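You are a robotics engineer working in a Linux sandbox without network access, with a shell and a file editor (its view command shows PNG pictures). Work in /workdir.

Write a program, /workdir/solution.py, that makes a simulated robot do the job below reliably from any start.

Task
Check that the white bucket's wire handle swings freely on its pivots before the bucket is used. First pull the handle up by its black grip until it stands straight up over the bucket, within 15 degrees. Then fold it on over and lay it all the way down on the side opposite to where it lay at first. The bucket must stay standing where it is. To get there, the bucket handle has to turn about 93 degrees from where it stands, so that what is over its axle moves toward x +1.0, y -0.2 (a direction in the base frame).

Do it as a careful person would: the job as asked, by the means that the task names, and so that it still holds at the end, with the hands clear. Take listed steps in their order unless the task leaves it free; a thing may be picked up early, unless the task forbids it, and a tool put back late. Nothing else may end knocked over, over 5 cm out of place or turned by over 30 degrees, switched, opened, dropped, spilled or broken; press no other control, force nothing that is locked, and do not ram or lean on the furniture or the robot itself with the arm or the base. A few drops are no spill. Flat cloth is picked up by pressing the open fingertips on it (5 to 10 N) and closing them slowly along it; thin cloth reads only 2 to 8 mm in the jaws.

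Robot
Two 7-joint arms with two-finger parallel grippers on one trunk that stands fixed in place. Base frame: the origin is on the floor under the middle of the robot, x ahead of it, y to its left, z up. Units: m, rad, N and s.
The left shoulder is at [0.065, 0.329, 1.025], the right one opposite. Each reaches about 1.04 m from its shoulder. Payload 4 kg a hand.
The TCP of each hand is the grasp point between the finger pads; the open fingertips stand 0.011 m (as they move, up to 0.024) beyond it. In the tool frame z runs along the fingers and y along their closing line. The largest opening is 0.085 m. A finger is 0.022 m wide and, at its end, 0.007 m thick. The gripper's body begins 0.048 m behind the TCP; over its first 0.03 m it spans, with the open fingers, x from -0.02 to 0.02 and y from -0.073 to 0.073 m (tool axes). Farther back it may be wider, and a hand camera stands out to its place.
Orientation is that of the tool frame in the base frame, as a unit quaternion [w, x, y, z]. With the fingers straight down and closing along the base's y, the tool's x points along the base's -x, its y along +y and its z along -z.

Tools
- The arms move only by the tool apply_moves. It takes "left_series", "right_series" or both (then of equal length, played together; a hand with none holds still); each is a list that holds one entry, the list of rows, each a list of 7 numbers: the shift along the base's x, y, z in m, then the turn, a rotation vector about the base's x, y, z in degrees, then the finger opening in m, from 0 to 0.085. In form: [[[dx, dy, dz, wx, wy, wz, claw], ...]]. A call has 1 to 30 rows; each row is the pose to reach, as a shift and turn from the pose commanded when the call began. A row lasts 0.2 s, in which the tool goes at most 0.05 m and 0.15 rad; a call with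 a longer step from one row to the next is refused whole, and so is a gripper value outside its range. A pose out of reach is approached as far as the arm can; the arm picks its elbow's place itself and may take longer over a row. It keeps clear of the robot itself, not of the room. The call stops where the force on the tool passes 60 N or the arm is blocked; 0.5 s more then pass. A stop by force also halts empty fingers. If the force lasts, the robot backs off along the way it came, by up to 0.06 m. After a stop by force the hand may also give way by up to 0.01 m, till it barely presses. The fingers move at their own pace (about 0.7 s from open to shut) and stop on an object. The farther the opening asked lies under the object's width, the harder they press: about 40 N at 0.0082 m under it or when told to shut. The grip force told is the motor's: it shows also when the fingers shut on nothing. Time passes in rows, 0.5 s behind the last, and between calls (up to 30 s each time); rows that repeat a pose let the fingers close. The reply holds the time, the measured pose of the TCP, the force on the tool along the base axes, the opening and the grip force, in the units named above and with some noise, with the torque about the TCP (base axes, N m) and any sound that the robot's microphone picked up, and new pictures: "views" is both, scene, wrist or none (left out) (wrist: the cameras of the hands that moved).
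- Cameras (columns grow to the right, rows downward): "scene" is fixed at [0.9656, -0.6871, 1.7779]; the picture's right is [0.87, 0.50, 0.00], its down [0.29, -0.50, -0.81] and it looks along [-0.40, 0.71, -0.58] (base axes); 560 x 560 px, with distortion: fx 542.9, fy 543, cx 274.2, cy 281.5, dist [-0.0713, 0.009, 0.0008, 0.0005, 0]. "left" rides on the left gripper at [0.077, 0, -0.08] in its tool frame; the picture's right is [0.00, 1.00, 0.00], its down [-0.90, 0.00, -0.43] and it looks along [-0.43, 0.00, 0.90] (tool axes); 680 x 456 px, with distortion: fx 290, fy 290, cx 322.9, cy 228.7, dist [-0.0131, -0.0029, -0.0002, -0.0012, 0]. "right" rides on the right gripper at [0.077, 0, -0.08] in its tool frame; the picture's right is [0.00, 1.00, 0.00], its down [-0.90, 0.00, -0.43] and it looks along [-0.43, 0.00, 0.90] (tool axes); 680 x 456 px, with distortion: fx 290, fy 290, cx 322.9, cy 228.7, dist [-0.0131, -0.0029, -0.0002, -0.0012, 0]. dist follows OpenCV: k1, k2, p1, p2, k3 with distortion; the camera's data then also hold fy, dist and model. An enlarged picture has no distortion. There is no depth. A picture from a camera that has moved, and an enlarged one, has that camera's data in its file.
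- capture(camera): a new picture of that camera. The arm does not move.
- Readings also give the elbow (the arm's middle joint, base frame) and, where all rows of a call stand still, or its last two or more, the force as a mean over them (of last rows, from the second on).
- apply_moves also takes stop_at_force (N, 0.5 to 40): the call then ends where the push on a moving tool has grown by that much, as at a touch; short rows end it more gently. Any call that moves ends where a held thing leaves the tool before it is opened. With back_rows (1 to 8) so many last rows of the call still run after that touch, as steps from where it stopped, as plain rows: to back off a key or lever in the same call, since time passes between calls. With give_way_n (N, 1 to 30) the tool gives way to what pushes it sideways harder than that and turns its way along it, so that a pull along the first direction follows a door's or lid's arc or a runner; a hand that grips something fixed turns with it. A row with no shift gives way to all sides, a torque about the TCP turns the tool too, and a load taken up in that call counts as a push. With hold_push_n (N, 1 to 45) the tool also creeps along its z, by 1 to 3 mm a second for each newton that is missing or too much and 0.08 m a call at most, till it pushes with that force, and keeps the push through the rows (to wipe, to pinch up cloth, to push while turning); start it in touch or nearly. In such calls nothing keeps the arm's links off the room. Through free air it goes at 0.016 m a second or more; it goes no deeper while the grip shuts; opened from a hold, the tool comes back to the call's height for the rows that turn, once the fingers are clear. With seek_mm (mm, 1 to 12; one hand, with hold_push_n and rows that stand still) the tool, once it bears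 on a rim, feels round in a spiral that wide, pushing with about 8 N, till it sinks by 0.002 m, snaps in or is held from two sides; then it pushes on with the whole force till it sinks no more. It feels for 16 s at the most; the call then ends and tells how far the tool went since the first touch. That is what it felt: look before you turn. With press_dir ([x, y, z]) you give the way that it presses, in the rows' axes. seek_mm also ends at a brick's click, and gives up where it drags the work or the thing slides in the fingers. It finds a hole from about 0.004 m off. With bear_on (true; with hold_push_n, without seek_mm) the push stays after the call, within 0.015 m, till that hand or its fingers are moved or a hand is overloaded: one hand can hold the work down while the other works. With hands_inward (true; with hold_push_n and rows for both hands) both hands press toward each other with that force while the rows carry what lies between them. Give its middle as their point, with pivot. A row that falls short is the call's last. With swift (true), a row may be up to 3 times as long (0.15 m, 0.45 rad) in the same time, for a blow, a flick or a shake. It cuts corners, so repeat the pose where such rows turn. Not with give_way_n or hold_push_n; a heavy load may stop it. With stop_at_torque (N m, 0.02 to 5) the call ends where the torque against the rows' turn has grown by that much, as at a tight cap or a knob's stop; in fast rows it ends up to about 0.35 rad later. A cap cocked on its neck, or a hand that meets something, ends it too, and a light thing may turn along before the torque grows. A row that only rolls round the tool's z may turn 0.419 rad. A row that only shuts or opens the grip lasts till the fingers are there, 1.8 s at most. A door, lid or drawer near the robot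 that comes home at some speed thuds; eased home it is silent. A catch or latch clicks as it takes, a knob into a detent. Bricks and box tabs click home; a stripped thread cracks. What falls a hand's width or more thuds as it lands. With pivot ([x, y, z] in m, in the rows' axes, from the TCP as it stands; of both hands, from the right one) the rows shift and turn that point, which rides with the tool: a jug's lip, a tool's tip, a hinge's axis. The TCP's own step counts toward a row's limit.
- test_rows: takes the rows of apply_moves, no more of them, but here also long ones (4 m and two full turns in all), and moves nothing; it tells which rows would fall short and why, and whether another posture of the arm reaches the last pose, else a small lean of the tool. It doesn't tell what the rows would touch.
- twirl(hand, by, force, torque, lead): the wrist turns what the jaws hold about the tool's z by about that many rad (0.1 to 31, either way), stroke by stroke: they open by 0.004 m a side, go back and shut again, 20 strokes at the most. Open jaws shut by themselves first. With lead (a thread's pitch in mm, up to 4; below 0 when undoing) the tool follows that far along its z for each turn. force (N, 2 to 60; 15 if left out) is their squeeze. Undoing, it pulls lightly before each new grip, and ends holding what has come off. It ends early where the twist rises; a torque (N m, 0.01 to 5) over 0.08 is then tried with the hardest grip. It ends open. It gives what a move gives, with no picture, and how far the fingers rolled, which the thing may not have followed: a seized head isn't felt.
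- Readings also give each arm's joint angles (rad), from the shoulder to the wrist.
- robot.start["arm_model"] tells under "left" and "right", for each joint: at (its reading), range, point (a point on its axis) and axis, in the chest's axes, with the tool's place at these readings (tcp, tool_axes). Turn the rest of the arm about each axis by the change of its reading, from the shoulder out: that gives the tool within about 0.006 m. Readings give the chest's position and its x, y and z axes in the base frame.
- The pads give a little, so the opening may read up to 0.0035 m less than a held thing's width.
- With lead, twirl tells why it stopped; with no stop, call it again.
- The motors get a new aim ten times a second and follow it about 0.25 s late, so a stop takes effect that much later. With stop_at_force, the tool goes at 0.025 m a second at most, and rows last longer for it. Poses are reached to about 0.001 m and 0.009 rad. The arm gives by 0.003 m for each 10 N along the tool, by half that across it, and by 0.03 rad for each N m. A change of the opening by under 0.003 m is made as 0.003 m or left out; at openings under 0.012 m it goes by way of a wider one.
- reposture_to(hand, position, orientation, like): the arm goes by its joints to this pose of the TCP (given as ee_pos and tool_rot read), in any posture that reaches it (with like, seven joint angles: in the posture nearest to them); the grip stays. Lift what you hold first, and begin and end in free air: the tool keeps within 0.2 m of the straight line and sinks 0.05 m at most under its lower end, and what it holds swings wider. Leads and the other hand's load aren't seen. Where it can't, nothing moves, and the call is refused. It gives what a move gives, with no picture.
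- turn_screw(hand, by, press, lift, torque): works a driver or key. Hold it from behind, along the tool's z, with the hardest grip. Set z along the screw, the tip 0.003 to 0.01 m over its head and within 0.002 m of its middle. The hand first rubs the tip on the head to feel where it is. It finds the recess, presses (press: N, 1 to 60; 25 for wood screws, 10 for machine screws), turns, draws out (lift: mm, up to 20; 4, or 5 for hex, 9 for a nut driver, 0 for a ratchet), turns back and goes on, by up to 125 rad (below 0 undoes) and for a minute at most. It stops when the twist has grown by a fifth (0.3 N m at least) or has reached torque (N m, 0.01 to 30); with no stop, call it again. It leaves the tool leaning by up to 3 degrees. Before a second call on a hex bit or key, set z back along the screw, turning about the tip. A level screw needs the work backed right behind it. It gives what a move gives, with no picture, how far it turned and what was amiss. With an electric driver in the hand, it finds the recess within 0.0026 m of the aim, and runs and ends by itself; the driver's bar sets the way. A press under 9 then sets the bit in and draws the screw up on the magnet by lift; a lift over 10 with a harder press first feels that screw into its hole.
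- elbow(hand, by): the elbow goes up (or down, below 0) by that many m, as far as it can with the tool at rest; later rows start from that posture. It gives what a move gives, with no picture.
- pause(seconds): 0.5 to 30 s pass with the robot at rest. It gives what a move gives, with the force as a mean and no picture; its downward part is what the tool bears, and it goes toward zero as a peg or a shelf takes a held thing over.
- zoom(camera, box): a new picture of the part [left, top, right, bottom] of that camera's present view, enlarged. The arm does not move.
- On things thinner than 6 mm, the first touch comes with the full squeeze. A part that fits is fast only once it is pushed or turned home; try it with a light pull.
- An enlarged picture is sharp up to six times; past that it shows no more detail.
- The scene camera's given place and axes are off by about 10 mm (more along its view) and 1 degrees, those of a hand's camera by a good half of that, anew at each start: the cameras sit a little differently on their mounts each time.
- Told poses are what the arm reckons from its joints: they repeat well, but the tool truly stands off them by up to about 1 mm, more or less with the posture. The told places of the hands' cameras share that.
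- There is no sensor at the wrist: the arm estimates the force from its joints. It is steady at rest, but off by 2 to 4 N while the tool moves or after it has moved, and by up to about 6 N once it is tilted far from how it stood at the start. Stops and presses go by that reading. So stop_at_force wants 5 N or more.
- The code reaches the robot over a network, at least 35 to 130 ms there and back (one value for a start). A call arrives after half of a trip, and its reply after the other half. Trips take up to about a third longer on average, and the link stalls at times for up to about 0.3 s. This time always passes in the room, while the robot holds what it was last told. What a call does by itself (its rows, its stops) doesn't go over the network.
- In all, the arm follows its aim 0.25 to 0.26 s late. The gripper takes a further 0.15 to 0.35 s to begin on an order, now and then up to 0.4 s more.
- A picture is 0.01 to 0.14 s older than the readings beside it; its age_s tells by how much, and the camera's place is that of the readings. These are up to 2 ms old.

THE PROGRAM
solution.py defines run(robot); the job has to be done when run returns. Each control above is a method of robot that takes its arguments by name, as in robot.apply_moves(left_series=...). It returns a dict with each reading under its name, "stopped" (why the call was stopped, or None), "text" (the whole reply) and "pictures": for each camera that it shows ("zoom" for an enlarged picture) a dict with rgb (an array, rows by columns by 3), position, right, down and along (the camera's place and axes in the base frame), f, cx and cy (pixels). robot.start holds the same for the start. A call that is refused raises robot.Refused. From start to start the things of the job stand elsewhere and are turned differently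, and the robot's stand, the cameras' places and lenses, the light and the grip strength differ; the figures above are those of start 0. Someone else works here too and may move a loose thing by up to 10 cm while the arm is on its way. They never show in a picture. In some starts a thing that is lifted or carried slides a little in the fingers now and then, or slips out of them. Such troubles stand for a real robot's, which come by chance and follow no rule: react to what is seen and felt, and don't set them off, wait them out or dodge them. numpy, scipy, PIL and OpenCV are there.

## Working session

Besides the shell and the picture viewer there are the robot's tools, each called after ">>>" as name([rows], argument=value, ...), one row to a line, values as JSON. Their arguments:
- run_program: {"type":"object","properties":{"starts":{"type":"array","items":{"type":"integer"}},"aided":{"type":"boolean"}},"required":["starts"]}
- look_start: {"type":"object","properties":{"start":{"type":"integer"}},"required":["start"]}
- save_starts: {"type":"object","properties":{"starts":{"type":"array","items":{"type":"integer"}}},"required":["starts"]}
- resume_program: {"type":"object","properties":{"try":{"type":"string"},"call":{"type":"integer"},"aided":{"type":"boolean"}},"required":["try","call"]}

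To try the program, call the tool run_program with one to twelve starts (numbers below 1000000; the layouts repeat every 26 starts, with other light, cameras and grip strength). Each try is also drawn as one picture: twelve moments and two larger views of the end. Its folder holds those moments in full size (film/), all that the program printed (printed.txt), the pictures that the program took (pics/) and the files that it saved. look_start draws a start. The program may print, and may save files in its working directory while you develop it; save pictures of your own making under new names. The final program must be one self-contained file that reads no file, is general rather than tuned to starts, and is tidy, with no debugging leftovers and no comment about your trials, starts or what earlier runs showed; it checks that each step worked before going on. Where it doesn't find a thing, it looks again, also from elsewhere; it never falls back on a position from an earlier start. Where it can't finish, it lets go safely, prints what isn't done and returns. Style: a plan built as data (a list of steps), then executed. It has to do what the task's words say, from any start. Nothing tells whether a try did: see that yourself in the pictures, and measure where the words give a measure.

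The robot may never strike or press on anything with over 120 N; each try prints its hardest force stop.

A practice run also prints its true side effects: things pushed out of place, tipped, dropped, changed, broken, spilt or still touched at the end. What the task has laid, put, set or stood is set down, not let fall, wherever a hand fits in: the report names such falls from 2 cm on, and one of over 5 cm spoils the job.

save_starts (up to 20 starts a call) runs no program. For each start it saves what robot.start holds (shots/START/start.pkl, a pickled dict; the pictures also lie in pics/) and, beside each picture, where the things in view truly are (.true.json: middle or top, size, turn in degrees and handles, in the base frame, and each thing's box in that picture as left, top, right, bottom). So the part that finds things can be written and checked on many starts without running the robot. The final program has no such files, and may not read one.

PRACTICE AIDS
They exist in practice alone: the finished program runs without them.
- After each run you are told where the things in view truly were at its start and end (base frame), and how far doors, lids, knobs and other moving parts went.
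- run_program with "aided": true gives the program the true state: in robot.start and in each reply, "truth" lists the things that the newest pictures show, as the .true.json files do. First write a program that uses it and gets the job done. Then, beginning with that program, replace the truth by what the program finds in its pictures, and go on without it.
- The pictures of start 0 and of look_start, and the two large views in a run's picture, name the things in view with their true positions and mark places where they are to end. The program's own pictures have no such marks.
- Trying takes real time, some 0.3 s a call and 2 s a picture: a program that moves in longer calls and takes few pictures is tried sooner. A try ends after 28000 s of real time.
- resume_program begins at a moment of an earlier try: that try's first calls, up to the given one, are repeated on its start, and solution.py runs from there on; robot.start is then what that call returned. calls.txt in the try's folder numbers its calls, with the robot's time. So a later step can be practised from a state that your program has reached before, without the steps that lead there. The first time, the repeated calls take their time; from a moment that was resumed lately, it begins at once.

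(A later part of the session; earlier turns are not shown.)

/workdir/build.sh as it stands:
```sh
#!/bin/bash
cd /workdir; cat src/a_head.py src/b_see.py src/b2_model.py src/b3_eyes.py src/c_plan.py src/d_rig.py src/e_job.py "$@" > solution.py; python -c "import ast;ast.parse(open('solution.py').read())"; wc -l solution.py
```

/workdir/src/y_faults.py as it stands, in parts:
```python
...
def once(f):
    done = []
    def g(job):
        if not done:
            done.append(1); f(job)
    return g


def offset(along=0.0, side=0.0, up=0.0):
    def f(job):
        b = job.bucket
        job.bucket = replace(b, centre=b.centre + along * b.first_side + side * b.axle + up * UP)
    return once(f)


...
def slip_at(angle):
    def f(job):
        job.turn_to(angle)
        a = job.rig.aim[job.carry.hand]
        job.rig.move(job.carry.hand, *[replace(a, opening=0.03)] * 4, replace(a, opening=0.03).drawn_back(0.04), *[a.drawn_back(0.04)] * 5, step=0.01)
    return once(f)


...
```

```bash
cd /workdir && cat src/b_see.py src/b2_model.py src/b3_eyes.py
```

```text
# ---------------------------------------------------------------- seeing

class View:
    """One picture, freed of distortion, with its camera and the balls that cover the arms."""

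    def __init__(self, camera, picture, blockers=None):
        self.camera, self.blockers = camera, blockers
        self.place = np.array(picture["position"], float)
        self.axes = Rotation.from_matrix(np.column_stack([picture[k] for k in ("right", "down", "along")])).as_matrix()
        self.focal = np.array([picture["f"], picture.get("fy", picture["f"])])
        self.middle = np.array([picture["cx"], picture["cy"]])
        lens = np.r_[np.c_[np.diag(self.focal), self.middle], [[0, 0, 1]]]
        grey = np.asarray(picture["rgb"], np.float32).mean(axis=2)
        grey = cv2.undistort(grey, lens, np.array(picture.get("dist", np.zeros(5)), float))
        self.grey = cv2.GaussianBlur(grey, (0, 0), 0.8)
        self.black = 0.55 * np.percentile(self.grey, 95)

    def eye(self, mount):
        return self.place + self.axes @ mount[:3]

    def pixels(self, points, mount):
        """`mount` is how the camera truly sits: a shift and a rotation vector in its own axes."""
        local = (points - self.eye(mount)) @ (self.axes @ cv2.Rodrigues(mount[3:])[0])
        return local[..., :2] / np.maximum(local[..., 2:], 1e-3) * self.focal + self.middle

    def shows(self, pixels, margin=4):
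        return np.all((pixels > margin) & (pixels < np.array(self.grey.shape[::-1]) - 1 - margin), axis=-1)

    def shade(self, pixels):
        return map_coordinates(self.grey, [pixels[..., 1], pixels[..., 0]], order=1, mode="nearest")

    def across(self, outline, mount):
        """Where an outline's points show, and the unit step toward their brighter side."""
        at = self.pixels(outline.points, mount)
        along = self.pixels(outline.points + 1e-3 * outline.tangents, mount) - at
        along /= np.linalg.norm(along, axis=-1, keepdims=True) + 1e-9
        return at, np.stack([along[..., 1], -along[..., 0]], axis=-1)

    def contrast(self, outline, mount, width):
        """From -1 to 1 for each point: how clearly an edge runs there, give or take `width` pixels."""
        at, normal = self.across(outline, mount)
        bright, dark = self.shade(at + width * normal), self.shade(at - width * normal)
        step = np.tanh((bright - dark) / (bright + dark + 20) / 0.04)
        plausible = self.shows(at) & ((dark < self.black) | ~outline.black)
        return np.where(outline.signed, step, np.abs(step)) * plausible

    def edges(self, outline, mount, reach):
        """For each point the nearest clear edge within `reach` pixels: (pixel, normal, found)."""
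        at, normal = self.across(outline, mount)
        offsets = np.arange(-reach - 1, reach + 1.01, 0.5)
        line = at[:, None] + offsets[:, None] * normal[:, None]
        beside = 1.5 * normal[:, None, ::-1] * [1, -1]
        profile = sum(self.shade(line + k * beside) for k in (-1, 0, 1)) / 3
        slope = np.gradient(profile, 0.5, axis=1) / (profile.mean(axis=1, keepdims=True) + 10)
        slope = np.where(outline.signed[:, None], slope, np.abs(slope))
        before, here, after = slope[:, :-2], slope[:, 1:-1], slope[:, 2:]
        peaks = np.where((here >= before) & (here > after) & (here > 0.008), here, 0)
        rows, best = np.arange(len(at)), (np.sqrt(peaks) * np.exp(-(offsets[1:-1] / reach) ** 2)).argmax(axis=1)
        before, here, after = before[rows, best], here[rows, best], after[rows, best]
        offset = offsets[1:-1][best] + 0.25 * (after - before) / np.maximum(2 * here - before - after, 1e-9)
        found = (peaks[rows, best] > 0) & self.shows(at, reach + 2)
        return at + np.where(found, offset, 0)[:, None] * normal, normal, found

    def misfit(self, points, mount, edges):
        pixels, normals, found = edges
        return ((self.pixels(points, mount) - pixels) * normals).sum(axis=1) * found / 0.7

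    def lines(self):
        """For each pixel the way that edges face around it, as a complex number of twice that angle."""
        down, right = np.gradient(self.grey)
        slope = (right + 1j * down) / (self.grey + 10)
        facing = slope ** 2 / (np.abs(slope) ** 2 + 0.012 ** 2)
        return cv2.GaussianBlur(facing.real, (0, 0), 2) + 1j * cv2.GaussianBlur(facing.imag, (0, 0), 2)


@dataclass(frozen=True)
class Outline:
    """Points on edges. Where `signed`, the picture is darker right of the tangent; where `black`, much darker."""
    points: np.ndarray
    tangents: np.ndarray
    signed: np.ndarray
    black: np.ndarray

    def __add__(self, other):
        return Outline(*map(np.concatenate, zip(vars(self).values(), vars(other).values())))

    def __getitem__(self, keep):
        return Outline(*(values[keep] for values in vars(self).values()))

    def placed(self, origin, axes=np.eye(3)):
        return replace(self, points=origin + self.points @ axes.T, tangents=self.tangents @ axes.T)


@dataclass(frozen=True, order=True)
class Match:
    """A bucket, and from -1 to 1 how well pictures show it so."""
    score: float
    bucket: Bucket = field(compare=False)


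# Edges of an open finger against the room, in mm in the tool frame: from, to, number of points.
FINGER_EDGES = (((10.0, -49.0, 9.7), (9.4, -43.5, 10.3), 4), ((7.2, -43.3, 12.2), (-4.7, -43.2, 12.1), 6),
                ((-11.3, -43.1, 4.6), (-11.4, -43.2, -24.0), 14), ((-10.8, -43.6, -26.2), (-10.7, -46.0, -26.4), 2),
                ((6.9, -56.6, -23.2), (6.7, -56.7, -9.7), 8), ((6.2, -70.3, -33.2), (6.7, -65.5, -31.9), 4))
HAND_CAMERA = Pose(np.array([0.077, 0.0, -0.08]),
                   np.array([[0, -0.90274, -0.43018], [1, 0, 0], [0, -0.43018, 0.90274]]))
# Circles on the bucket: radius, height and the radius of their rounding.
CREST, SKIRT = (0.1362, 0.0192, 0.0013), (0.1386, 0.0077, 0.0)
LEDGE, HEEL = (0.133, 0.0112, 0.0), (0.1015, -0.2421, 0.002)
# The grip's outline along its axis: distance from the middle, radius.
BARREL = ((0.0, 0.0102), (0.040, 0.0088), (0.044, 0.0053))


def in_sight(eye, points, balls):
    """Which points no ball (x, y, z, radius) hides from the eye."""
    reach = np.linalg.norm(points - eye, axis=1, keepdims=True)
    rays, centres = (points - eye) / reach, balls[:, :3] - eye
    nearest = np.clip(rays @ centres.T, 0, reach)[..., None] * rays[:, None]
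    return (np.linalg.norm(nearest - centres, axis=-1) > balls[:, 3]).all(axis=1)


def finger_outline(view):
    points = np.concatenate([np.linspace(a, b, n) for a, b, n in FINGER_EDGES]) / 1000
    tangents = np.concatenate([[unit(np.subtract(b, a))] * n for a, b, n in FINGER_EDGES])
    both = Outline(np.r_[points, points * [1, -1, 1]], np.r_[tangents, tangents * [-1, 1, -1]],
                   *np.ones((2, 2 * len(points)), bool))
    return both.placed(-HAND_CAMERA.place).placed(view.place, view.axes @ HAND_CAMERA.axes.T)


# The outlines below are in the bucket's frame, as seen from `eye`, with the handle at `angle`.

def circle_outline(eye, circle, side, step, nearness):
    """The upper (side 1) or lower (-1) edge of a circle, over a range from far (-1) to near (1)."""
    radius, height, rounding = circle
    bearings = np.arange(0, 360, step)
    out = np.column_stack([cos(bearings), sin(bearings), np.zeros(len(bearings))])
    points, tangents = radius * out + height * UP, np.cross(UP, out)
    normals = np.cross(eye - points, tangents)
    normals *= side * np.sign(normals[:, 2:]) / np.linalg.norm(normals, axis=1, keepdims=True)
    near = (out @ eye - LIP_OUTSIDE) / np.linalg.norm(eye[:2])
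    edge = Outline(points + rounding * normals, -side * tangents, near > 0, np.zeros(len(near), bool))
    return edge[(near > nearness[0]) & (near < nearness[1])]


def round_outline(eye, step):
    return (circle_outline(eye, CREST, 1, step, (-2, -0.12)) + circle_outline(eye, CREST, 1, step, (0.12, 1))
            + circle_outline(eye, SKIRT, -1, step, (0.12, 1)) + circle_outline(eye, HEEL, -1, 2 * step, (0.2, 1)))


def rough_outline(eye, angle, step=4):
    """What shows however the bucket is turned."""
    ledge = circle_outline(eye, LEDGE, -1, step, (-2, -0.6))
    return round_outline(eye, step) + replace(ledge, signed=~ledge.signed)


def body_outline(eye, angle):
    """The body's sharp edges, without the spout and what the grip hides."""
    edges = round_outline(eye, 4)
    spout = (edges.points[:, 0] < -cos(30) * LIP_OUTSIDE) & (edges.points[:, 2] > 0)
    grip = np.array([[ARC * cos(angle), y, ARC * sin(angle), 0.014] for y in np.linspace(-0.04, 0.04, 6)])
    return edges[in_sight(eye, edges.points, grip) & ~spout]


def grip_outline(eye, angle, count=48):
    """The grip's silhouette, without what the body hides."""
    middle, around = ARC * np.array([cos(angle), 0, sin(angle)]), np.arange(0, 360, 10)
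    hull = middle + np.concatenate([np.column_stack([radius * cos(around), np.full(36, way * along), radius * sin(around)])
                                    for along, radius in BARREL for way in (1, -1)])
    local = (hull - eye) @ tool_axes(middle - eye, np.array([0.3, 0.5, 0.8]))
    flat = local[:, :2] / local[:, 2:]
    order = cv2.convexHull(flat.astype(np.float32), returnPoints=False)[:, 0]
    order = np.r_[order, order[0]]
    way = np.r_[0, np.cumsum(np.linalg.norm(np.diff(flat[order], axis=0), axis=1))]
    at = np.linspace(0, way[-1], count, endpoint=False)
    leg = np.searchsorted(way, at, side="right") - 1
    tangents = hull[order[leg + 1]] - hull[order[leg]]
    points = hull[order[leg]] + tangents * ((at - way[leg]) / (way[leg + 1] - way[leg]))[:, None]
    rays = np.linspace(points, eye, 200)[1:]
    body = np.interp(rays[..., 2], [FOOT, 0.004, 0.005, LIP_TOP], [0.105, 0.132, 0.139, 0.139], left=0, right=0)
    edges = Outline(points, tangents / np.linalg.norm(tangents, axis=1, keepdims=True), *np.ones((2, count), bool))
    return edges[(np.linalg.norm(rays[..., :2], axis=-1) >= body).all(axis=0)]


def whole_outline(eye, angle):
    return body_outline(eye, angle) + grip_outline(eye, angle)


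def grid(*counts):
    return np.array(list(itertools.product(*(range(-n, n + 1) for n in counts))), float)


class Eyes:
    """Finds the bucket in pictures, and learns on the way how the cameras sit on their mounts."""
    SPREAD = np.repeat([[0.012, 0.018], [0.004, 0.006], [0.004, 0.006]], 3, axis=1)

    def __init__(self):
        self.mounts = dict(zip(CAMERAS, np.zeros((3, 6))))
        self.finger_views = {}

    def calibrate(self, view):
        """Learn a hand camera's mount from its own open fingers, if they show clearly."""
        outline, shifts = finger_outline(view), grid(16, 16, 5) * [0.001, 0.001, 0.003]
        scores = view.contrast(outline.placed(-(shifts @ view.axes.T)[:, None]), np.zeros(6), 2).mean(axis=1)
        if scores.max() > 0.7:
            mount = np.r_[shifts[scores.argmax()], 0, 0, 0]
            for reach in (4, 2):
                edges = view.edges(outline, mount, reach)
                mount = least_squares(lambda m: np.r_[view.misfit(outline.points, m, edges), m / self.SPREAD[1]],
                                      mount, loss="soft_l1", x_scale=1e-3).x
            self.mounts[view.camera], self.finger_views[view.camera] = mount, view

    def visible(self, view, bucket, shape):
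        """As much of an outline as a view should show."""
        mount = self.mounts[view.camera]
        outline = shape((view.eye(mount) - bucket.centre) @ bucket.axes, bucket.angle)
        points = outline.placed(bucket.centre, bucket.axes).points
        return outline[in_sight(view.eye(mount), points, view.blockers) & view.shows(view.pixels(points, mount))]

    def match(self, views, bucket, shape, shifts=np.zeros((1, 3)), width=1.5):
        """The shift of the bucket that best lays an outline on the pictures' edges."""
        origins = bucket.centre + shifts[:, None]
        contrasts = np.hstack([view.contrast(self.visible(view, bucket, shape).placed(origins, bucket.axes),
                                             self.mounts[view.camera], width) for view in views])
        scores = contrasts.sum(axis=1) / max(contrasts.shape[1], 30)
        return Match(scores.max(), replace(bucket, centre=bucket.centre + shifts[scores.argmax()]))

    def spot(self, view, bucket, shape):
        """The bucket by one view alone, within some pixels of a guess."""
        sight = bucket.centre - view.place
        step = 1.2 * np.linalg.norm(sight) / view.focal[0] * np.array([1, 1, np.linalg.norm(sight) / ARC])
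        return self.match([view], bucket, shape, grid(8, 8, 8) * step @ tool_axes(sight, UP).T)

    def search(self, view, zone):
        """The likeliest bucket with its centre in a box, still without its heading."""
        mount, lines, found = self.mounts[view.camera], view.lines(), [np.empty((0, 4))]
        step = np.degrees(4 / view.focal[0])
        dips, distances = (g.ravel() for g in np.meshgrid(np.arange(8, 70, step), 0.35 * 1.04 ** np.arange(40)))
        for bearing in np.degrees(np.arctan2(view.axes[1, 2], view.axes[0, 2])) + np.arange(-45, 45, step):
            rays = np.column_stack([cos(bearing) * cos(dips), sin(bearing) * cos(dips), -sin(dips)])
            centres = view.place + distances[:, None] * rays
            centres = centres[np.all((centres > zone[0]) & (centres < zone[1]), axis=1)]
            centres = centres[view.shows(view.pixels(centres, mount), 20)]
            if len(centres):
                outline = rough_outline(view.place - centres.mean(axis=0), FIRST_REST, step=10)
                at, normal = view.across(outline.placed(centres[:, None]), mount)
                shown = view.shows(at)
                column, row = np.where(shown[..., None], at + 0.5, 0).astype(int).T
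                along = (lines[row, column].T * (normal @ [1, -1j]) ** 2).real
                found.append(np.c_[(along * shown).mean(axis=1), centres])
        found = np.concatenate(found)
        centres, matches = found[np.argsort(-found[:, 0]), 1:], []
        while len(centres) and len(matches) < 4:
            matches.append(self.spot(view, Bucket(centres[0], 0.0), rough_outline))
            centres = centres[np.linalg.norm(view.pixels(centres, mount) - view.pixels(centres[0], mount), axis=1) > 20]
        return max(matches, default=Match(0.0, None))

    def pair_up(self, view, bucket, shape, reach):
        """(view, points in the bucket's frame, the edges found near them)."""
        outline = self.visible(view, bucket, shape)
        return view, outline.points, view.edges(outline.placed(bucket.centre, bucket.axes), self.mounts[view.camera], reach)

    def fit(self, sightings, shape):
        """One bucket, and the mounts, to suit several (view, bucket as that view alone has it)."""
        last = sightings[-1][1]

        def unpack(x):
            return (replace(last, centre=last.centre + x[:3], heading=last.heading + np.degrees(x[3])),
                    dict(zip(CAMERAS, x[4:].reshape(3, 6))))

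        def misfits(x):
            bucket, mounts = unpack(x)
            axes = bucket.axes
            return np.concatenate([v.misfit(bucket.centre + p @ axes.T, mounts[v.camera], e) for v, p, e in on_bucket]
                                  + [1.5 * v.misfit(p, mounts[v.camera], e) for v, p, e in on_fingers]
                                  + [x[3:4] / 0.2, x[4:] / self.SPREAD.ravel()])

        x = np.r_[np.zeros(4), np.ravel([self.mounts[camera] for camera in CAMERAS])]
        on_fingers = [(view, finger_outline(view).points, view.edges(finger_outline(view), self.mounts[camera], 2))
                      for camera, view in self.finger_views.items()]
        for reach in (3, 3, 2):
            on_bucket = [self.pair_up(view, guess, shape, reach) for view, guess in sightings]
            x = least_squares(misfits, x, loss="soft_l1", x_scale=1e-3, max_nfev=25).x
            fitted, self.mounts = unpack(x)
            sightings = [(view, fitted) for view, _ in sightings]
        return fitted

    def track(self, views, bucket):
        """The bucket after it may have slid a little on the counter."""
        def misfits(shift):
            return np.concatenate([v.misfit(bucket.centre + [*shift, 0] + p @ bucket.axes.T, self.mounts[v.camera], e)
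                                   for v, p, e in pairs] + [shift / 0.003])

        bucket = self.match(views, bucket, body_outline, grid(20, 20, 0) * 0.0015, width=2.5).bucket
        for reach in (4, 3, 2):
            pairs = [self.pair_up(view, bucket, body_outline, reach) for view in views]
            shift = least_squares(misfits, np.zeros(2), loss="soft_l1", x_scale=1e-3).x
            bucket = replace(bucket, centre=bucket.centre + [*shift, 0])
        return self.match(views, bucket, body_outline)

    def find_grip(self, views, buckets):
        """The one among these buckets whose grip the views show best, give or take a few mm."""
        shifts = grid(2, 2, 0) * 0.0012
        return max(Match(self.match(views, b, grip_outline, shifts, width=2).score, b) for b in buckets)
```

```bash
cd /workdir && cat src/x_dev.py src/y_faults.py src/z1.py; ls runs | tail
```

```text
# ================= development wrapper (not part of the final program)
import pickle, time
LOG, DEV = [], dict(label="start")
ERRS = {}
_run = run


class Spy:
    def __init__(self, robot):
        self.robot, self.start, self.Refused, self.last = robot, robot.start, robot.Refused, robot.start
        self.note(robot.start)

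    def note(self, got):
        for t in got.get("truth", []):
            if t["name"] == "bucket handle":
                v = np.array(t["handles"][0]) - t["pivot"]
                head = np.degrees(np.arctan2(v[1], v[0])) + (180 if t["now"] < 0 else 0)
                if abs(t["now"]) < 45:
                    head = DEV["truth"].heading
                DEV["truth"] = Bucket(np.array(t["pivot"]), head % 360, 90 - t["now"])
                DEV.setdefault("first", DEV["truth"])
            if t["name"] == "bucket":
                DEV["tilt"] = t["tilt"]

    def capture(self, camera):
        got = self.robot.capture(camera=camera)
        self.note(got)
        p = dict(got["pictures"][camera]); p["rgb"] = cv2.imencode(".png", p["rgb"])[1]
        b = DEV.get("truth", Bucket(np.zeros(3), 0))
        LOG.append(dict(label=DEV["label"], camera=camera, pic=p, reading={k: v for k, v in self.last.items() if k not in ("pictures", "arm_model")},
                        centre=b.centre, heading=b.heading, angle=b.angle))
        return got

    def __getattr__(self, name):
        def call(**k):
            self.last = getattr(self.robot, name)(**k)
            if self.last.get("stopped"):
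                print("   STOP", self.last["stopped"][:70])
            return self.last
        return call


def tell(job, what, b, extra=""):
    r = job.rig.robot.last
    text = f"{what:8s} t{r['clock']:.0f}"
    if "truth" in DEV and b is not None:
        T = DEV["truth"]
        text += " err %.1f %.1f %.1f h%.1f" % (*(1000 * (b.centre - T.centre)), (b.heading - T.heading + 180) % 360 - 180)
        text += " a %.0f/%.1f moved %.0f %.0f %.0f tilt %s" % (b.angle, T.angle, *(1000 * (T.centre - DEV["first"].centre)), DEV["tilt"])
    elif b is not None:
        text += " at %.4f %.4f %.4f h%.1f a%.0f" % (*b.centre, b.heading, b.angle)
    print(text, extra)


def wrap(cls, name, after):
    inner = getattr(cls, name)
    def outer(self, *a, **k):
        out = inner(self, *a, **k)
        after(self, out, *a)
        return out
    setattr(cls, name, outer)


SC = []
wrap(Eyes, "track", lambda s, m, *a: SC.append(m.score))
wrap(Eyes, "find_grip", lambda s, m, *a: SC.append(m.score))
wrap(Eyes, "search", lambda s, m, *a: SC.append(m.score))
def scores():
    out = " ".join(f"{s:.2f}" for s in SC); SC.clear(); return out
wrap(Job, "measure", lambda job, b, *a: tell(job, DEV["label"][:8], b, scores()))
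wrap(Job, "turn_to", lambda job, _, a: print("   pinch", a, *[job.rig.reading[job.carry.hand + k] for k in ("_gripper_width", "_finger_force")]))


def labelled(f):
    def step(job):
        DEV["label"], DEV["job"] = f.__name__, job
        f(job)
        if f.__name__ in ("survey", "approach"):
            tell(job, f.__name__, job.bucket, scores() + ("" if job.carry is None else f" {list(vars(job.carry).values())} {list(vars(job.help).values())[:4]}"))
        if f.__name__ in HOOKS:
            HOOKS[f.__name__](job)
    return step


HOOKS = {}
PLAN = tuple((n, labelled(f)) for n, f in PLAN)


def run(robot):
    try:
        _run(Spy(robot))
    finally:
        pickle.dump(LOG, open("log.pkl", "wb"))
        pickle.dump(DEV["job"].eyes.mounts, open("mounts.pkl", "wb"))
        pickle.dump({k: v for k, v in robot.start.items() if k != "pictures"}, open("start.pkl", "wb"))


PIVOTS = {0: [0.768, 0.006], 1: [0.666, 0.011], 2: [0.716, 0.018], 3: [0.662, 0.098], 4: [0.753, 0.044], 5: [0.763, -0.039], 6: [0.776, 0.126], 7: [0.722, 0.111], 8: [0.748, -0.04], 9: [0.74, 0.038], 10: [0.726, -0.059], 11: [0.699, 0.137], 12: [0.72, -0.106], 13: [0.72, -0.002], 14: [0.712, 0.232], 15: [0.732, -0.058], 16: [0.758, -0.066], 17: [0.696, 0.027], 18: [0.741, 0.163], 19: [0.726, 0.175], 20: [0.691, -0.006], 21: [0.744, -0.048], 22: [0.712, 0.033], 23: [0.779, 0.116], 24: [0.758, 0.008], 25: [0.778, 0.007]}
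_plain = run


def once(f):
    done = []
    def g(job):
        if not done:
            done.append(1); f(job)
    return g


def offset(along=0.0, side=0.0, up=0.0):
    def f(job):
        b = job.bucket
        job.bucket = replace(b, centre=b.centre + along * b.first_side + side * b.axle + up * UP)
    return once(f)


def offset_z(up):
    """a height error that the pictures don't reveal"""
    def f(job):
        grip, pose = Bucket.grip, Help.pose
        Bucket.grip = lambda s, a: grip(s, a) + up * UP
        Help.pose = lambda s, b, r, h: pose(s, b, r, h + up)
    return once(f)


def slip_at(angle):
    def f(job):
        job.turn_to(angle)
        a = job.rig.aim[job.carry.hand]
        job.rig.move(job.carry.hand, *[replace(a, opening=0.03)] * 4, replace(a, opening=0.03).drawn_back(0.04), *[a.drawn_back(0.04)] * 5, step=0.01)
    return once(f)


def fail(job):
    raise Setback("(injected)")


def no_helper(job):
    Help.outward_ = Help.outward
    pose = Help.pose
    Help.pose = lambda s, b, r, h: pose(s, b, r + 0.02, h)


def run(robot):
    t = [t for t in robot.start["truth"] if t["name"] == "bucket handle"][0]
    layout = min(PIVOTS, key=lambda i: np.linalg.norm(np.array(PIVOTS[i]) - t["pivot"][:2]))
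    name, hooks = FAULTS(layout)
    print("FAULT", name)
    HOOKS.update(hooks)
    _plain(robot)


def FAULTS(i):
    return {0: ("z+3", dict(approach=offset_z(0.003))), 1: ("z-3", dict(approach=offset_z(-0.003))),
            3: ("z+3", dict(approach=offset_z(0.003))), 14: ("z-3", dict(approach=offset_z(-0.003))),
            2: ("in 4", dict(approach=offset(along=-0.004))), 4: ("out 4", dict(approach=offset(along=0.004))),
            18: ("in 4", dict(approach=offset(along=-0.004))), 19: ("out 4", dict(approach=offset(along=0.004))),
            }[i]
018_start3
018_start7
019_start0
019_start1
019_start14
019_start18
019_start19
019_start2
019_start3
019_start4
```

```bash
cd /workdir && tail -20 src/c_plan.py && cat > src/z1.py <<'EOF'


def FAULTS(i):
    return {0: ("none", {}), 3: ("none", {}), 19: ("out 4", dict(approach=offset(along=0.004))),
            15: ("in 4", dict(approach=offset(along=-0.004))),
            14: ("out 3", dict(approach=offset(along=0.003))), 18: ("out 4", dict(approach=offset(along=0.004))),
            2: ("in 4", dict(approach=offset(along=-0.004))), 4: ("out 4", dict(approach=offset(along=0.004))),
            }[i]
EOF
./build.sh src/x_dev.py src/y_faults.py src/z1.py; cat short.sh
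```

```text
                found.append((ease - cost(way), way, postures[0], balls))
        return found

    def gap(a, b):
        return (np.linalg.norm(a[:, None, :, None] - b[None, :, None], axis=-1)
                - Arm.RADII[:, None] - Arm.RADII).min()

    carries = rated([Carry(*c) for c in itertools.product(HANDS, (0, -15, 15, -30, 30, -42, 42), (26, 14), (1, -1))],
                    lambda c: (c.skew / 60) ** 2 + (26 - c.pitch) / 120)
    helps = rated([Help(*h) for h in itertools.product(HANDS, (1, -1), (48, 55), (22, 35, 50))],
                  lambda h: (h.round_by - 48) / 60 + abs(h.slant - 35) / 200)
    pairs = []
    for (merit_a, carry, first_a, balls_a), (merit_b, help_, first_b, balls_b) in itertools.product(carries, helps):
        if carry.hand != help_.hand:
            apart = min(gap(balls_a, balls_b[:2]), gap(balls_a[-2:], balls_b))
            if apart > 0.02:
                pairs.append((merit_a + merit_b + min(apart, 0.07) / 0.1, carry, first_a, help_, first_b))
    return max(pairs, key=lambda p: p[0])[1:] if pairs else None


1098 solution.py
sed -E "s/\[[-0-9., ]{45,}\] \[\(/[(/; s/'bucket handle', //; s/\('bucket', None, //; s/, \('finishing[^)]*\)//; s/None//g" $1/printed.txt
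```

>>> run_program(starts=[0,3,19,15,14,18,2,4], aided=true)

```text
start 0: the program ran to its end; ended at 128 s after 50 calls; force stops 0; side effects: none; picture: runs/020_start0/film.png
truly, at the start (base frame, m): bucket handle middle [0.639, 0.037, 1.138], turned to 93.0 degrees (shut 93.0, open -93.0); bucket middle [0.768, 0.006, 1.032], turned -104.0 degrees
truly, at the end (base frame, m): bucket handle middle [0.893, -0.026, 1.138], turned to -93.0 degrees (shut 93.0, open -93.0); bucket middle [0.765, 0.008, 1.032], turned -105.0 degrees; vibrating plate middle [1.02, -0.36, 0.989], slid to 0.0 (shut -0.002, open 0.005)
truly, parts that move: bucket handle turns from 93 (shut) to -93 (open) degrees: 93 at the start, -93 to 93 on the way, -93 at the end; vibrating plate slides from -2 (shut) to 5 (open) mm: 0 at the start, 0 to 0 on the way, 0 at the end
FAULT none
survey   t38 err 2.1 0.3 -0.0 h-0.2 a -3/-3.0 moved 0 0 0 tilt 0 0.85 0.87 0.89 0.86 0.75
approach t68 err -0.1 -0.8 -1.0 h-0.2 a -3/-3.0 moved 0 0 0 tilt 0  ['left', 0, 26, 1] ['right', -1, 48, 22]
take_gri t78 err -0.4 -0.3 -1.0 h0.1 a 41/41.7 moved 0 0 0 tilt 0 0.93 0.71
   pinch 90.0 0.02 3.8
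stand_up t88 err 1.1 0.2 -1.0 h0.1 a 90/89.2 moved -3 0 0 tilt 0 0.93 0.52
   STOP stopped in row 29 (left hand): the held thing left the tool; the comma
   pinch 158.0 0.02 3.7
hand_ove t102 err 1.2 0.6 -1.0 h-0.1 a 158/158.8 moved -1 -1 0 tilt 0 0.85 0.83
hand_ove t108 err 1.2 0.6 -1.0 h0.3 a 152/151.9 moved -1 1 0 tilt 0 0.80 0.82
lay_down t127 err 0.3 -0.3 -1.0 h-0.6 a 183/183.0 moved -3 2 0 tilt 0 0.84 0.85
The handle lies on the other side.

start 3: the program ran to its end; ended at 119 s after 50 calls; force stops 0; side effects: none; picture: runs/020_start3/film.png
truly, at the start (base frame, m): bucket handle middle [0.541, 0.152, 1.138], turned to 93.0 degrees (shut 93.0, open -93.0); bucket middle [0.662, 0.098, 1.032], turned -114.0 degrees
truly, at the end (base frame, m): bucket handle middle [0.783, 0.038, 1.138], turned to -93.0 degrees (shut 93.0, open -93.0); bucket middle [0.664, 0.098, 1.032], turned -117.0 degrees
truly, parts that move: bucket handle turns from 93 (shut) to -93 (open) degrees: 93 at the start, -93 to 93 on the way, -93 at the end; vibrating plate slides from -2 (shut) to 5 (open) mm: 0 at the start, 0 to 0 on the way, 0 at the end; vibrator switch turns from 0 (shut) to 50 (open) degrees: -0 at the start, -0 to -0 on the way, -0 at the end; vibration dial turns from 0 (shut) to 120 (open) degrees: 0 at the start, 0 to 0 on the way, 0 at the end
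FAULT none
survey   t32 err 2.3 1.7 0.2 h0.5 a -3/-3.0 moved 0 0 0 tilt 0 0.92 0.91 0.88 0.89 0.96
approach t59 err 1.2 1.0 -1.0 h0.5 a -3/-3.0 moved 0 0 0 tilt 0  ['left', -42, 26, 1] ['right', -1, 48, 35]
take_gri t69 err 0.9 1.3 -1.0 h0.1 a 42/41.9 moved 0 0 0 tilt 0 0.86 0.70
   pinch 90.0 0.0205 4.5
stand_up t79 err 1.2 1.4 -1.0 h0.1 a 92/90.7 moved -4 2 0 tilt 0 0.82 0.66
   pinch 158.0 0.0205 3.1
hand_ove t93 err 1.6 1.8 -1.0 h1.4 a 159/158.9 moved 3 -3 0 tilt 0 0.78 0.88
hand_ove t99 err -0.3 0.7 -1.0 h2.5 a 154/153.9 moved 3 0 0 tilt 0 0.77 0.78
lay_down t118 err 1.7 1.0 -1.0 h-1.4 a 182/183.0 moved 2 0 0 tilt 0 0.89 0.75
The handle lies on the other side.

start 19: the program ran to its end; ended at 121 s after 50 calls; force stops 0; side effects: none; picture: runs/020_start19/film.png
truly, at the start (base frame, m): bucket handle middle [0.711, 0.307, 1.138], turned to 93.0 degrees (shut 93.0, open -93.0); bucket middle [0.726, 0.175, 1.032], turned -173.0 degrees
truly, at the end (base frame, m): bucket handle middle [0.741, 0.042, 1.138], turned to -93.0 degrees (shut 93.0, open -93.0); bucket middle [0.732, 0.175, 1.032], turned -176.0 degrees
truly, parts that move: bucket handle turns from 93 (shut) to -93 (open) degrees: 93 at the start, -93 to 93 on the way, -93 at the end; finishing drawer slides from 0 (shut) to 360 (open) mm: 0 at the start, 0 to 0 on the way, 0 at the end
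FAULT out 4
survey   t27 err 0.9 1.1 0.1 h-0.1 a -3/-3.0 moved 0 0 0 tilt 0 0.83 0.83 0.87 0.89 1.00
approach t59 err 0.7 0.7 -0.5 h-0.2 a -3/-3.0 moved 0 0 0 tilt 0  ['left', 30, 26, 1] ['right', -1, 48, 50]
take_gri t69 err 0.4 0.7 -0.5 h0.1 a 42/41.8 moved 0 0 0 tilt 0 0.89 0.96
   pinch 90.0 0.0205 3.4
stand_up t80 err 0.2 1.2 -0.5 h0.1 a 90/88.9 moved 0 1 0 tilt 0 0.87 0.73
   pinch 158.0 0.0205 3.0
hand_ove t94 err 0.2 1.5 -0.5 h-0.3 a 159/158.7 moved 1 1 0 tilt 0 0.82 0.91
hand_ove t101 err 2.1 1.4 -0.5 h2.5 a 153/153.3 moved 6 0 0 tilt 0 0.83 0.74
lay_down t121 err 1.1 1.0 -0.5 h0.6 a 183/183.0 moved 6 0 0 tilt 0 0.85 0.89
The handle lies on the other side.

start 15: the program ran to its end; ended at 106 s after 50 calls; force stops 0; side effects: none; picture: runs/020_start15/film.png
truly, at the start (base frame, m): bucket handle middle [0.61, -0.11, 1.138], turned to 93.0 degrees (shut 93.0, open -93.0); bucket middle [0.732, -0.058, 1.032], turned -67.0 degrees
truly, at the end (base frame, m): bucket handle middle [0.851, -0.003, 1.138], turned to -93.0 degrees (shut 93.0, open -93.0); bucket middle [0.732, -0.06, 1.032], turned -65.0 degrees
truly, parts that move: bucket handle turns from 93 (shut) to -93 (open) degrees: 93 at the start, -93 to 93 on the way, -93 at the end
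FAULT in 4
survey   t26 err 1.1 -0.6 0.6 h-0.4 a -3/-3.0 moved 0 0 0 tilt 0 0.80 0.80 0.90 0.91 0.98
approach t46 err 0.1 -1.7 1.3 h-0.3 a -3/-3.0 moved 0 0 0 tilt 0  ['right', 30, 26, 1] ['left', 1, 48, 35]
take_gri t56 err -0.2 -0.5 1.3 h-0.1 a 42/42.0 moved 1 0 0 tilt 0 0.89 0.95
   pinch 90.0 0.0204 3.8
stand_up t67 err 1.2 -1.7 1.3 h-0.1 a 90/89.2 moved 0 0 0 tilt 0 0.93 0.63
   pinch 158.0 0.0204 3.7
hand_ove t80 err 0.2 -0.4 1.3 h-0.8 a 158/158.8 moved 1 1 0 tilt 0 0.79 1.00
hand_ove t86 err 0.0 2.3 1.3 h-1.6 a 152/152.1 moved 1 -2 0 tilt 0 0.79 0.88
lay_down t106 err -0.3 -1.5 1.3 h1.8 a 181/183.0 moved 0 -2 0 tilt 0 0.87 0.93
The handle lies on the other side.

start 14: the program ran to its end; ended at 121 s after 51 calls; force stops 0; side effects: none; picture: runs/020_start14/film.png
truly, at the start (base frame, m): bucket handle middle [0.579, 0.237, 1.138], turned to 93.0 degrees (shut 93.0, open -93.0); bucket middle [0.712, 0.232, 1.032], turned -92.0 degrees
truly, at the end (base frame, m): bucket handle middle [0.84, 0.219, 1.138], turned to -93.0 degrees (shut 93.0, open -93.0); bucket middle [0.708, 0.233, 1.032], turned -96.0 degrees
truly, parts that move: bucket handle turns from 93 (shut) to -93 (open) degrees: 93 at the start, -93 to 93 on the way, -93 at the end; large candle wick turns from -85 (shut) to 68 (open) degrees: 0 at the start, 0 to 0 on the way, 0 at the end
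FAULT out 3
survey   t28 err 1.8 0.3 -1.2 h0.1 a -3/-3.0 moved 0 0 0 tilt 0 0.87 0.86 0.87 0.92 0.96
approach t59 err -0.9 0.6 -0.4 h-0.2 a -3/-3.0 moved 0 0 0 tilt 0  ['left', -42, 26, 1] ['right', -1, 48, 22]
take_gri t69 err -0.7 0.5 -0.4 h-0.0 a 41/41.5 moved 0 0 0 tilt 0 0.87 0.52
   pinch 90.0 0.0205 5.3
stand_up t80 err -0.7 0.9 -0.4 h-0.0 a 90/89.1 moved -1 -1 0 tilt 0 0.88 0.75
   STOP stopped in row 21 (left hand): the held thing left the tool; the comma
   pinch 158.0 0.02 2.9
hand_ove t94 err -0.2 1.3 -0.4 h1.7 a 158/158.7 moved 0 -3 0 tilt 0 0.88 0.81
hand_ove t100 err 0.2 2.1 -0.4 h2.7 a 153/153.2 moved -2 0 0 tilt 0 0.84 0.97
lay_down t120 err -0.3 0.9 -0.4 h-2.2 a 183/183.0 moved -4 1 0 tilt 0 0.91 0.78
The handle lies on the other side.

start 18: the program ran to its end; ended at 111 s after 50 calls; force stops 0; side effects: none; picture: runs/020_start18/film.png
truly, at the start (base frame, m): bucket handle middle [0.611, 0.188, 1.138], turned to 93.0 degrees (shut 93.0, open -93.0); bucket middle [0.741, 0.163, 1.032], turned -101.0 degrees
truly, at the end (base frame, m): bucket handle middle [0.866, 0.132, 1.138], turned to -93.0 degrees (shut 93.0, open -93.0); bucket middle [0.737, 0.163, 1.032], turned -104.0 degrees
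truly, parts that move: bucket handle turns from 93 (shut) to -93 (open) degrees: 93 at the start, -93 to 93 on the way, -93 at the end; vibrating plate slides from -2 (shut) to 5 (open) mm: 0 at the start, 0 to 0 on the way, 0 at the end; vibrator switch turns from 0 (shut) to 50 (open) degrees: -0 at the start, -0 to -0 on the way, -0 at the end
FAULT out 4
survey   t26 err -0.3 1.0 0.8 h0.3 a -3/-3.0 moved 0 0 0 tilt 0 0.84 0.84 0.89 0.89 0.95
approach t51 err -0.4 -0.2 0.2 h0.2 a -3/-3.0 moved 0 0 0 tilt 0  ['left', -42, 26, -1] ['right', -1, 48, 22]
take_gri t61 err 0.4 -1.1 0.2 h0.3 a 42/42.0 moved 0 0 0 tilt 0 0.86 1.00
   pinch 90.0 0.0203 5.1
stand_up t72 err 0.5 -0.6 0.2 h0.3 a 91/89.2 moved 1 0 0 tilt 0 0.90 0.78
   pinch 158.0 0.0203 3.6
hand_ove t85 err 0.6 -0.8 0.2 h1.0 a 158/158.1 moved -1 -2 0 tilt 0 0.84 0.86
hand_ove t91 err 0.6 -2.5 0.2 h1.6 a 153/152.2 moved -2 -1 0 tilt 0 0.92 0.78
lay_down t111 err -0.0 -0.2 0.2 h-1.4 a 183/183.0 moved -4 0 0 tilt 0 0.85 0.93
The handle lies on the other side.

start 2: the program ran to its end; ended at 125 s after 50 calls; force stops 0; side effects: none; picture: runs/020_start2/film.png
truly, at the start (base frame, m): bucket handle middle [0.605, -0.054, 1.138], turned to 93.0 degrees (shut 93.0, open -93.0); bucket middle [0.716, 0.018, 1.032], turned -57.0 degrees
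truly, at the end (base frame, m): bucket handle middle [0.831, 0.093, 1.138], turned to -93.0 degrees (shut 93.0, open -93.0); bucket middle [0.721, 0.018, 1.032], turned -56.0 degrees
truly, parts that move: bucket handle turns from 93 (shut) to -93 (open) degrees: 93 at the start, -93 to 93 on the way, -93 at the end
FAULT in 4
survey   t34 err 1.1 0.3 0.3 h-0.1 a -3/-3.0 moved 0 0 0 tilt 0 0.81 0.80 0.92 0.93 0.90
approach t64 err 1.2 -1.0 0.2 h0.1 a -3/-3.0 moved 0 0 0 tilt 0  ['right', -15, 26, -1] ['left', 1, 48, 35]
take_gri t74 err 1.2 -0.7 0.2 h0.4 a 42/41.9 moved 2 1 0 tilt 0 0.88 0.73
   pinch 90.0 0.0203 3.6
stand_up t84 err 1.6 0.1 0.2 h0.4 a 91/90.8 moved -2 -1 0 tilt 0 0.91 0.81
   pinch 158.0 0.0203 3.2
hand_ove t98 err 0.4 0.7 0.2 h0.4 a 159/158.9 moved 6 4 0 tilt 0 0.76 0.97
hand_ove t105 err 1.1 1.9 0.2 h-1.3 a 153/152.6 moved 6 0 0 tilt 0 0.79 0.91
lay_down t124 err 1.4 -0.9 0.2 h0.9 a 182/183.0 moved 5 0 0 tilt 0 0.86 0.87
The handle lies on the other side.

start 4: the program ran to its end; ended at 123 s after 50 calls; force stops 0; side effects: none; picture: runs/020_start4/film.png
truly, at the start (base frame, m): bucket handle middle [0.621, 0.036, 1.138], turned to 93.0 degrees (shut 93.0, open -93.0); bucket middle [0.753, 0.044, 1.032], turned -87.0 degrees
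truly, at the end (base frame, m): bucket handle middle [0.886, 0.052, 1.138], turned to -93.0 degrees (shut 93.0, open -93.0); bucket middle [0.754, 0.039, 1.032], turned -84.0 degrees
truly, parts that move: bucket handle turns from 93 (shut) to -93 (open) degrees: 93 at the start, -93 to 93 on the way, -93 at the end
FAULT out 4
survey   t32 err -1.2 -0.8 0.8 h-0.2 a -3/-3.0 moved 0 0 0 tilt 0 0.89 0.88 0.88 0.89 1.00
approach t63 err 1.0 -1.8 0.8 h-0.2 a -3/-3.0 moved 0 0 0 tilt 0  ['right', 15, 26, -1] ['left', 1, 55, 22]
take_gri t72 err 0.2 -1.2 0.8 h-0.3 a 42/41.9 moved 1 0 0 tilt 0 0.83 0.93
   pinch 90.0 0.0204 3.1
stand_up t83 err 1.6 -1.3 0.8 h-0.3 a 91/89.6 moved -1 0 0 tilt 0 0.81 0.72
   pinch 158.0 0.0204 2.8
hand_ove t97 err 0.5 -2.0 0.8 h-0.4 a 160/158.8 moved 4 1 0 tilt 0 0.72 0.63
hand_ove t103 err 1.1 -2.0 0.8 h-1.5 a 152/152.0 moved 3 -4 0 tilt 0 0.70 0.86
lay_down t122 err 0.7 -2.2 0.8 h-0.1 a 183/183.0 moved 1 -5 0 tilt 0 0.85 0.91
The handle lies on the other side.
```

```bash
cd /workdir && cat > src/z1.py <<'EOF'


def FAULTS(i):
    return {5: ("survey off 50", dict(survey=offset(along=0.04, side=0.03))),
            6: ("approach off out 40", dict(approach=offset(along=0.04))),
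            8: ("approach off in 30", dict(approach=offset(along=-0.03))),
            9: ("slip 60", dict(take_grip=slip_at(60))),
            11: ("slip 90", dict(take_grip=slip_at(90))),
            16: ("slip 120", dict(stand_upright=slip_at(120))),
            21: ("no helper", dict(approach=no_helper)),
            22: ("fail upright", dict(stand_upright=once(fail))),
            24: ("fail folded", dict(fold_over=once(fail))),
            25: ("fail handed over", dict(hand_over=once(fail))),
            12: ("approach off side 60", dict(approach=offset(side=0.06))),
            }[i]
EOF
./build.sh src/x_dev.py src/y_faults.py src/z1.py
```

```text
1105 solution.py
```

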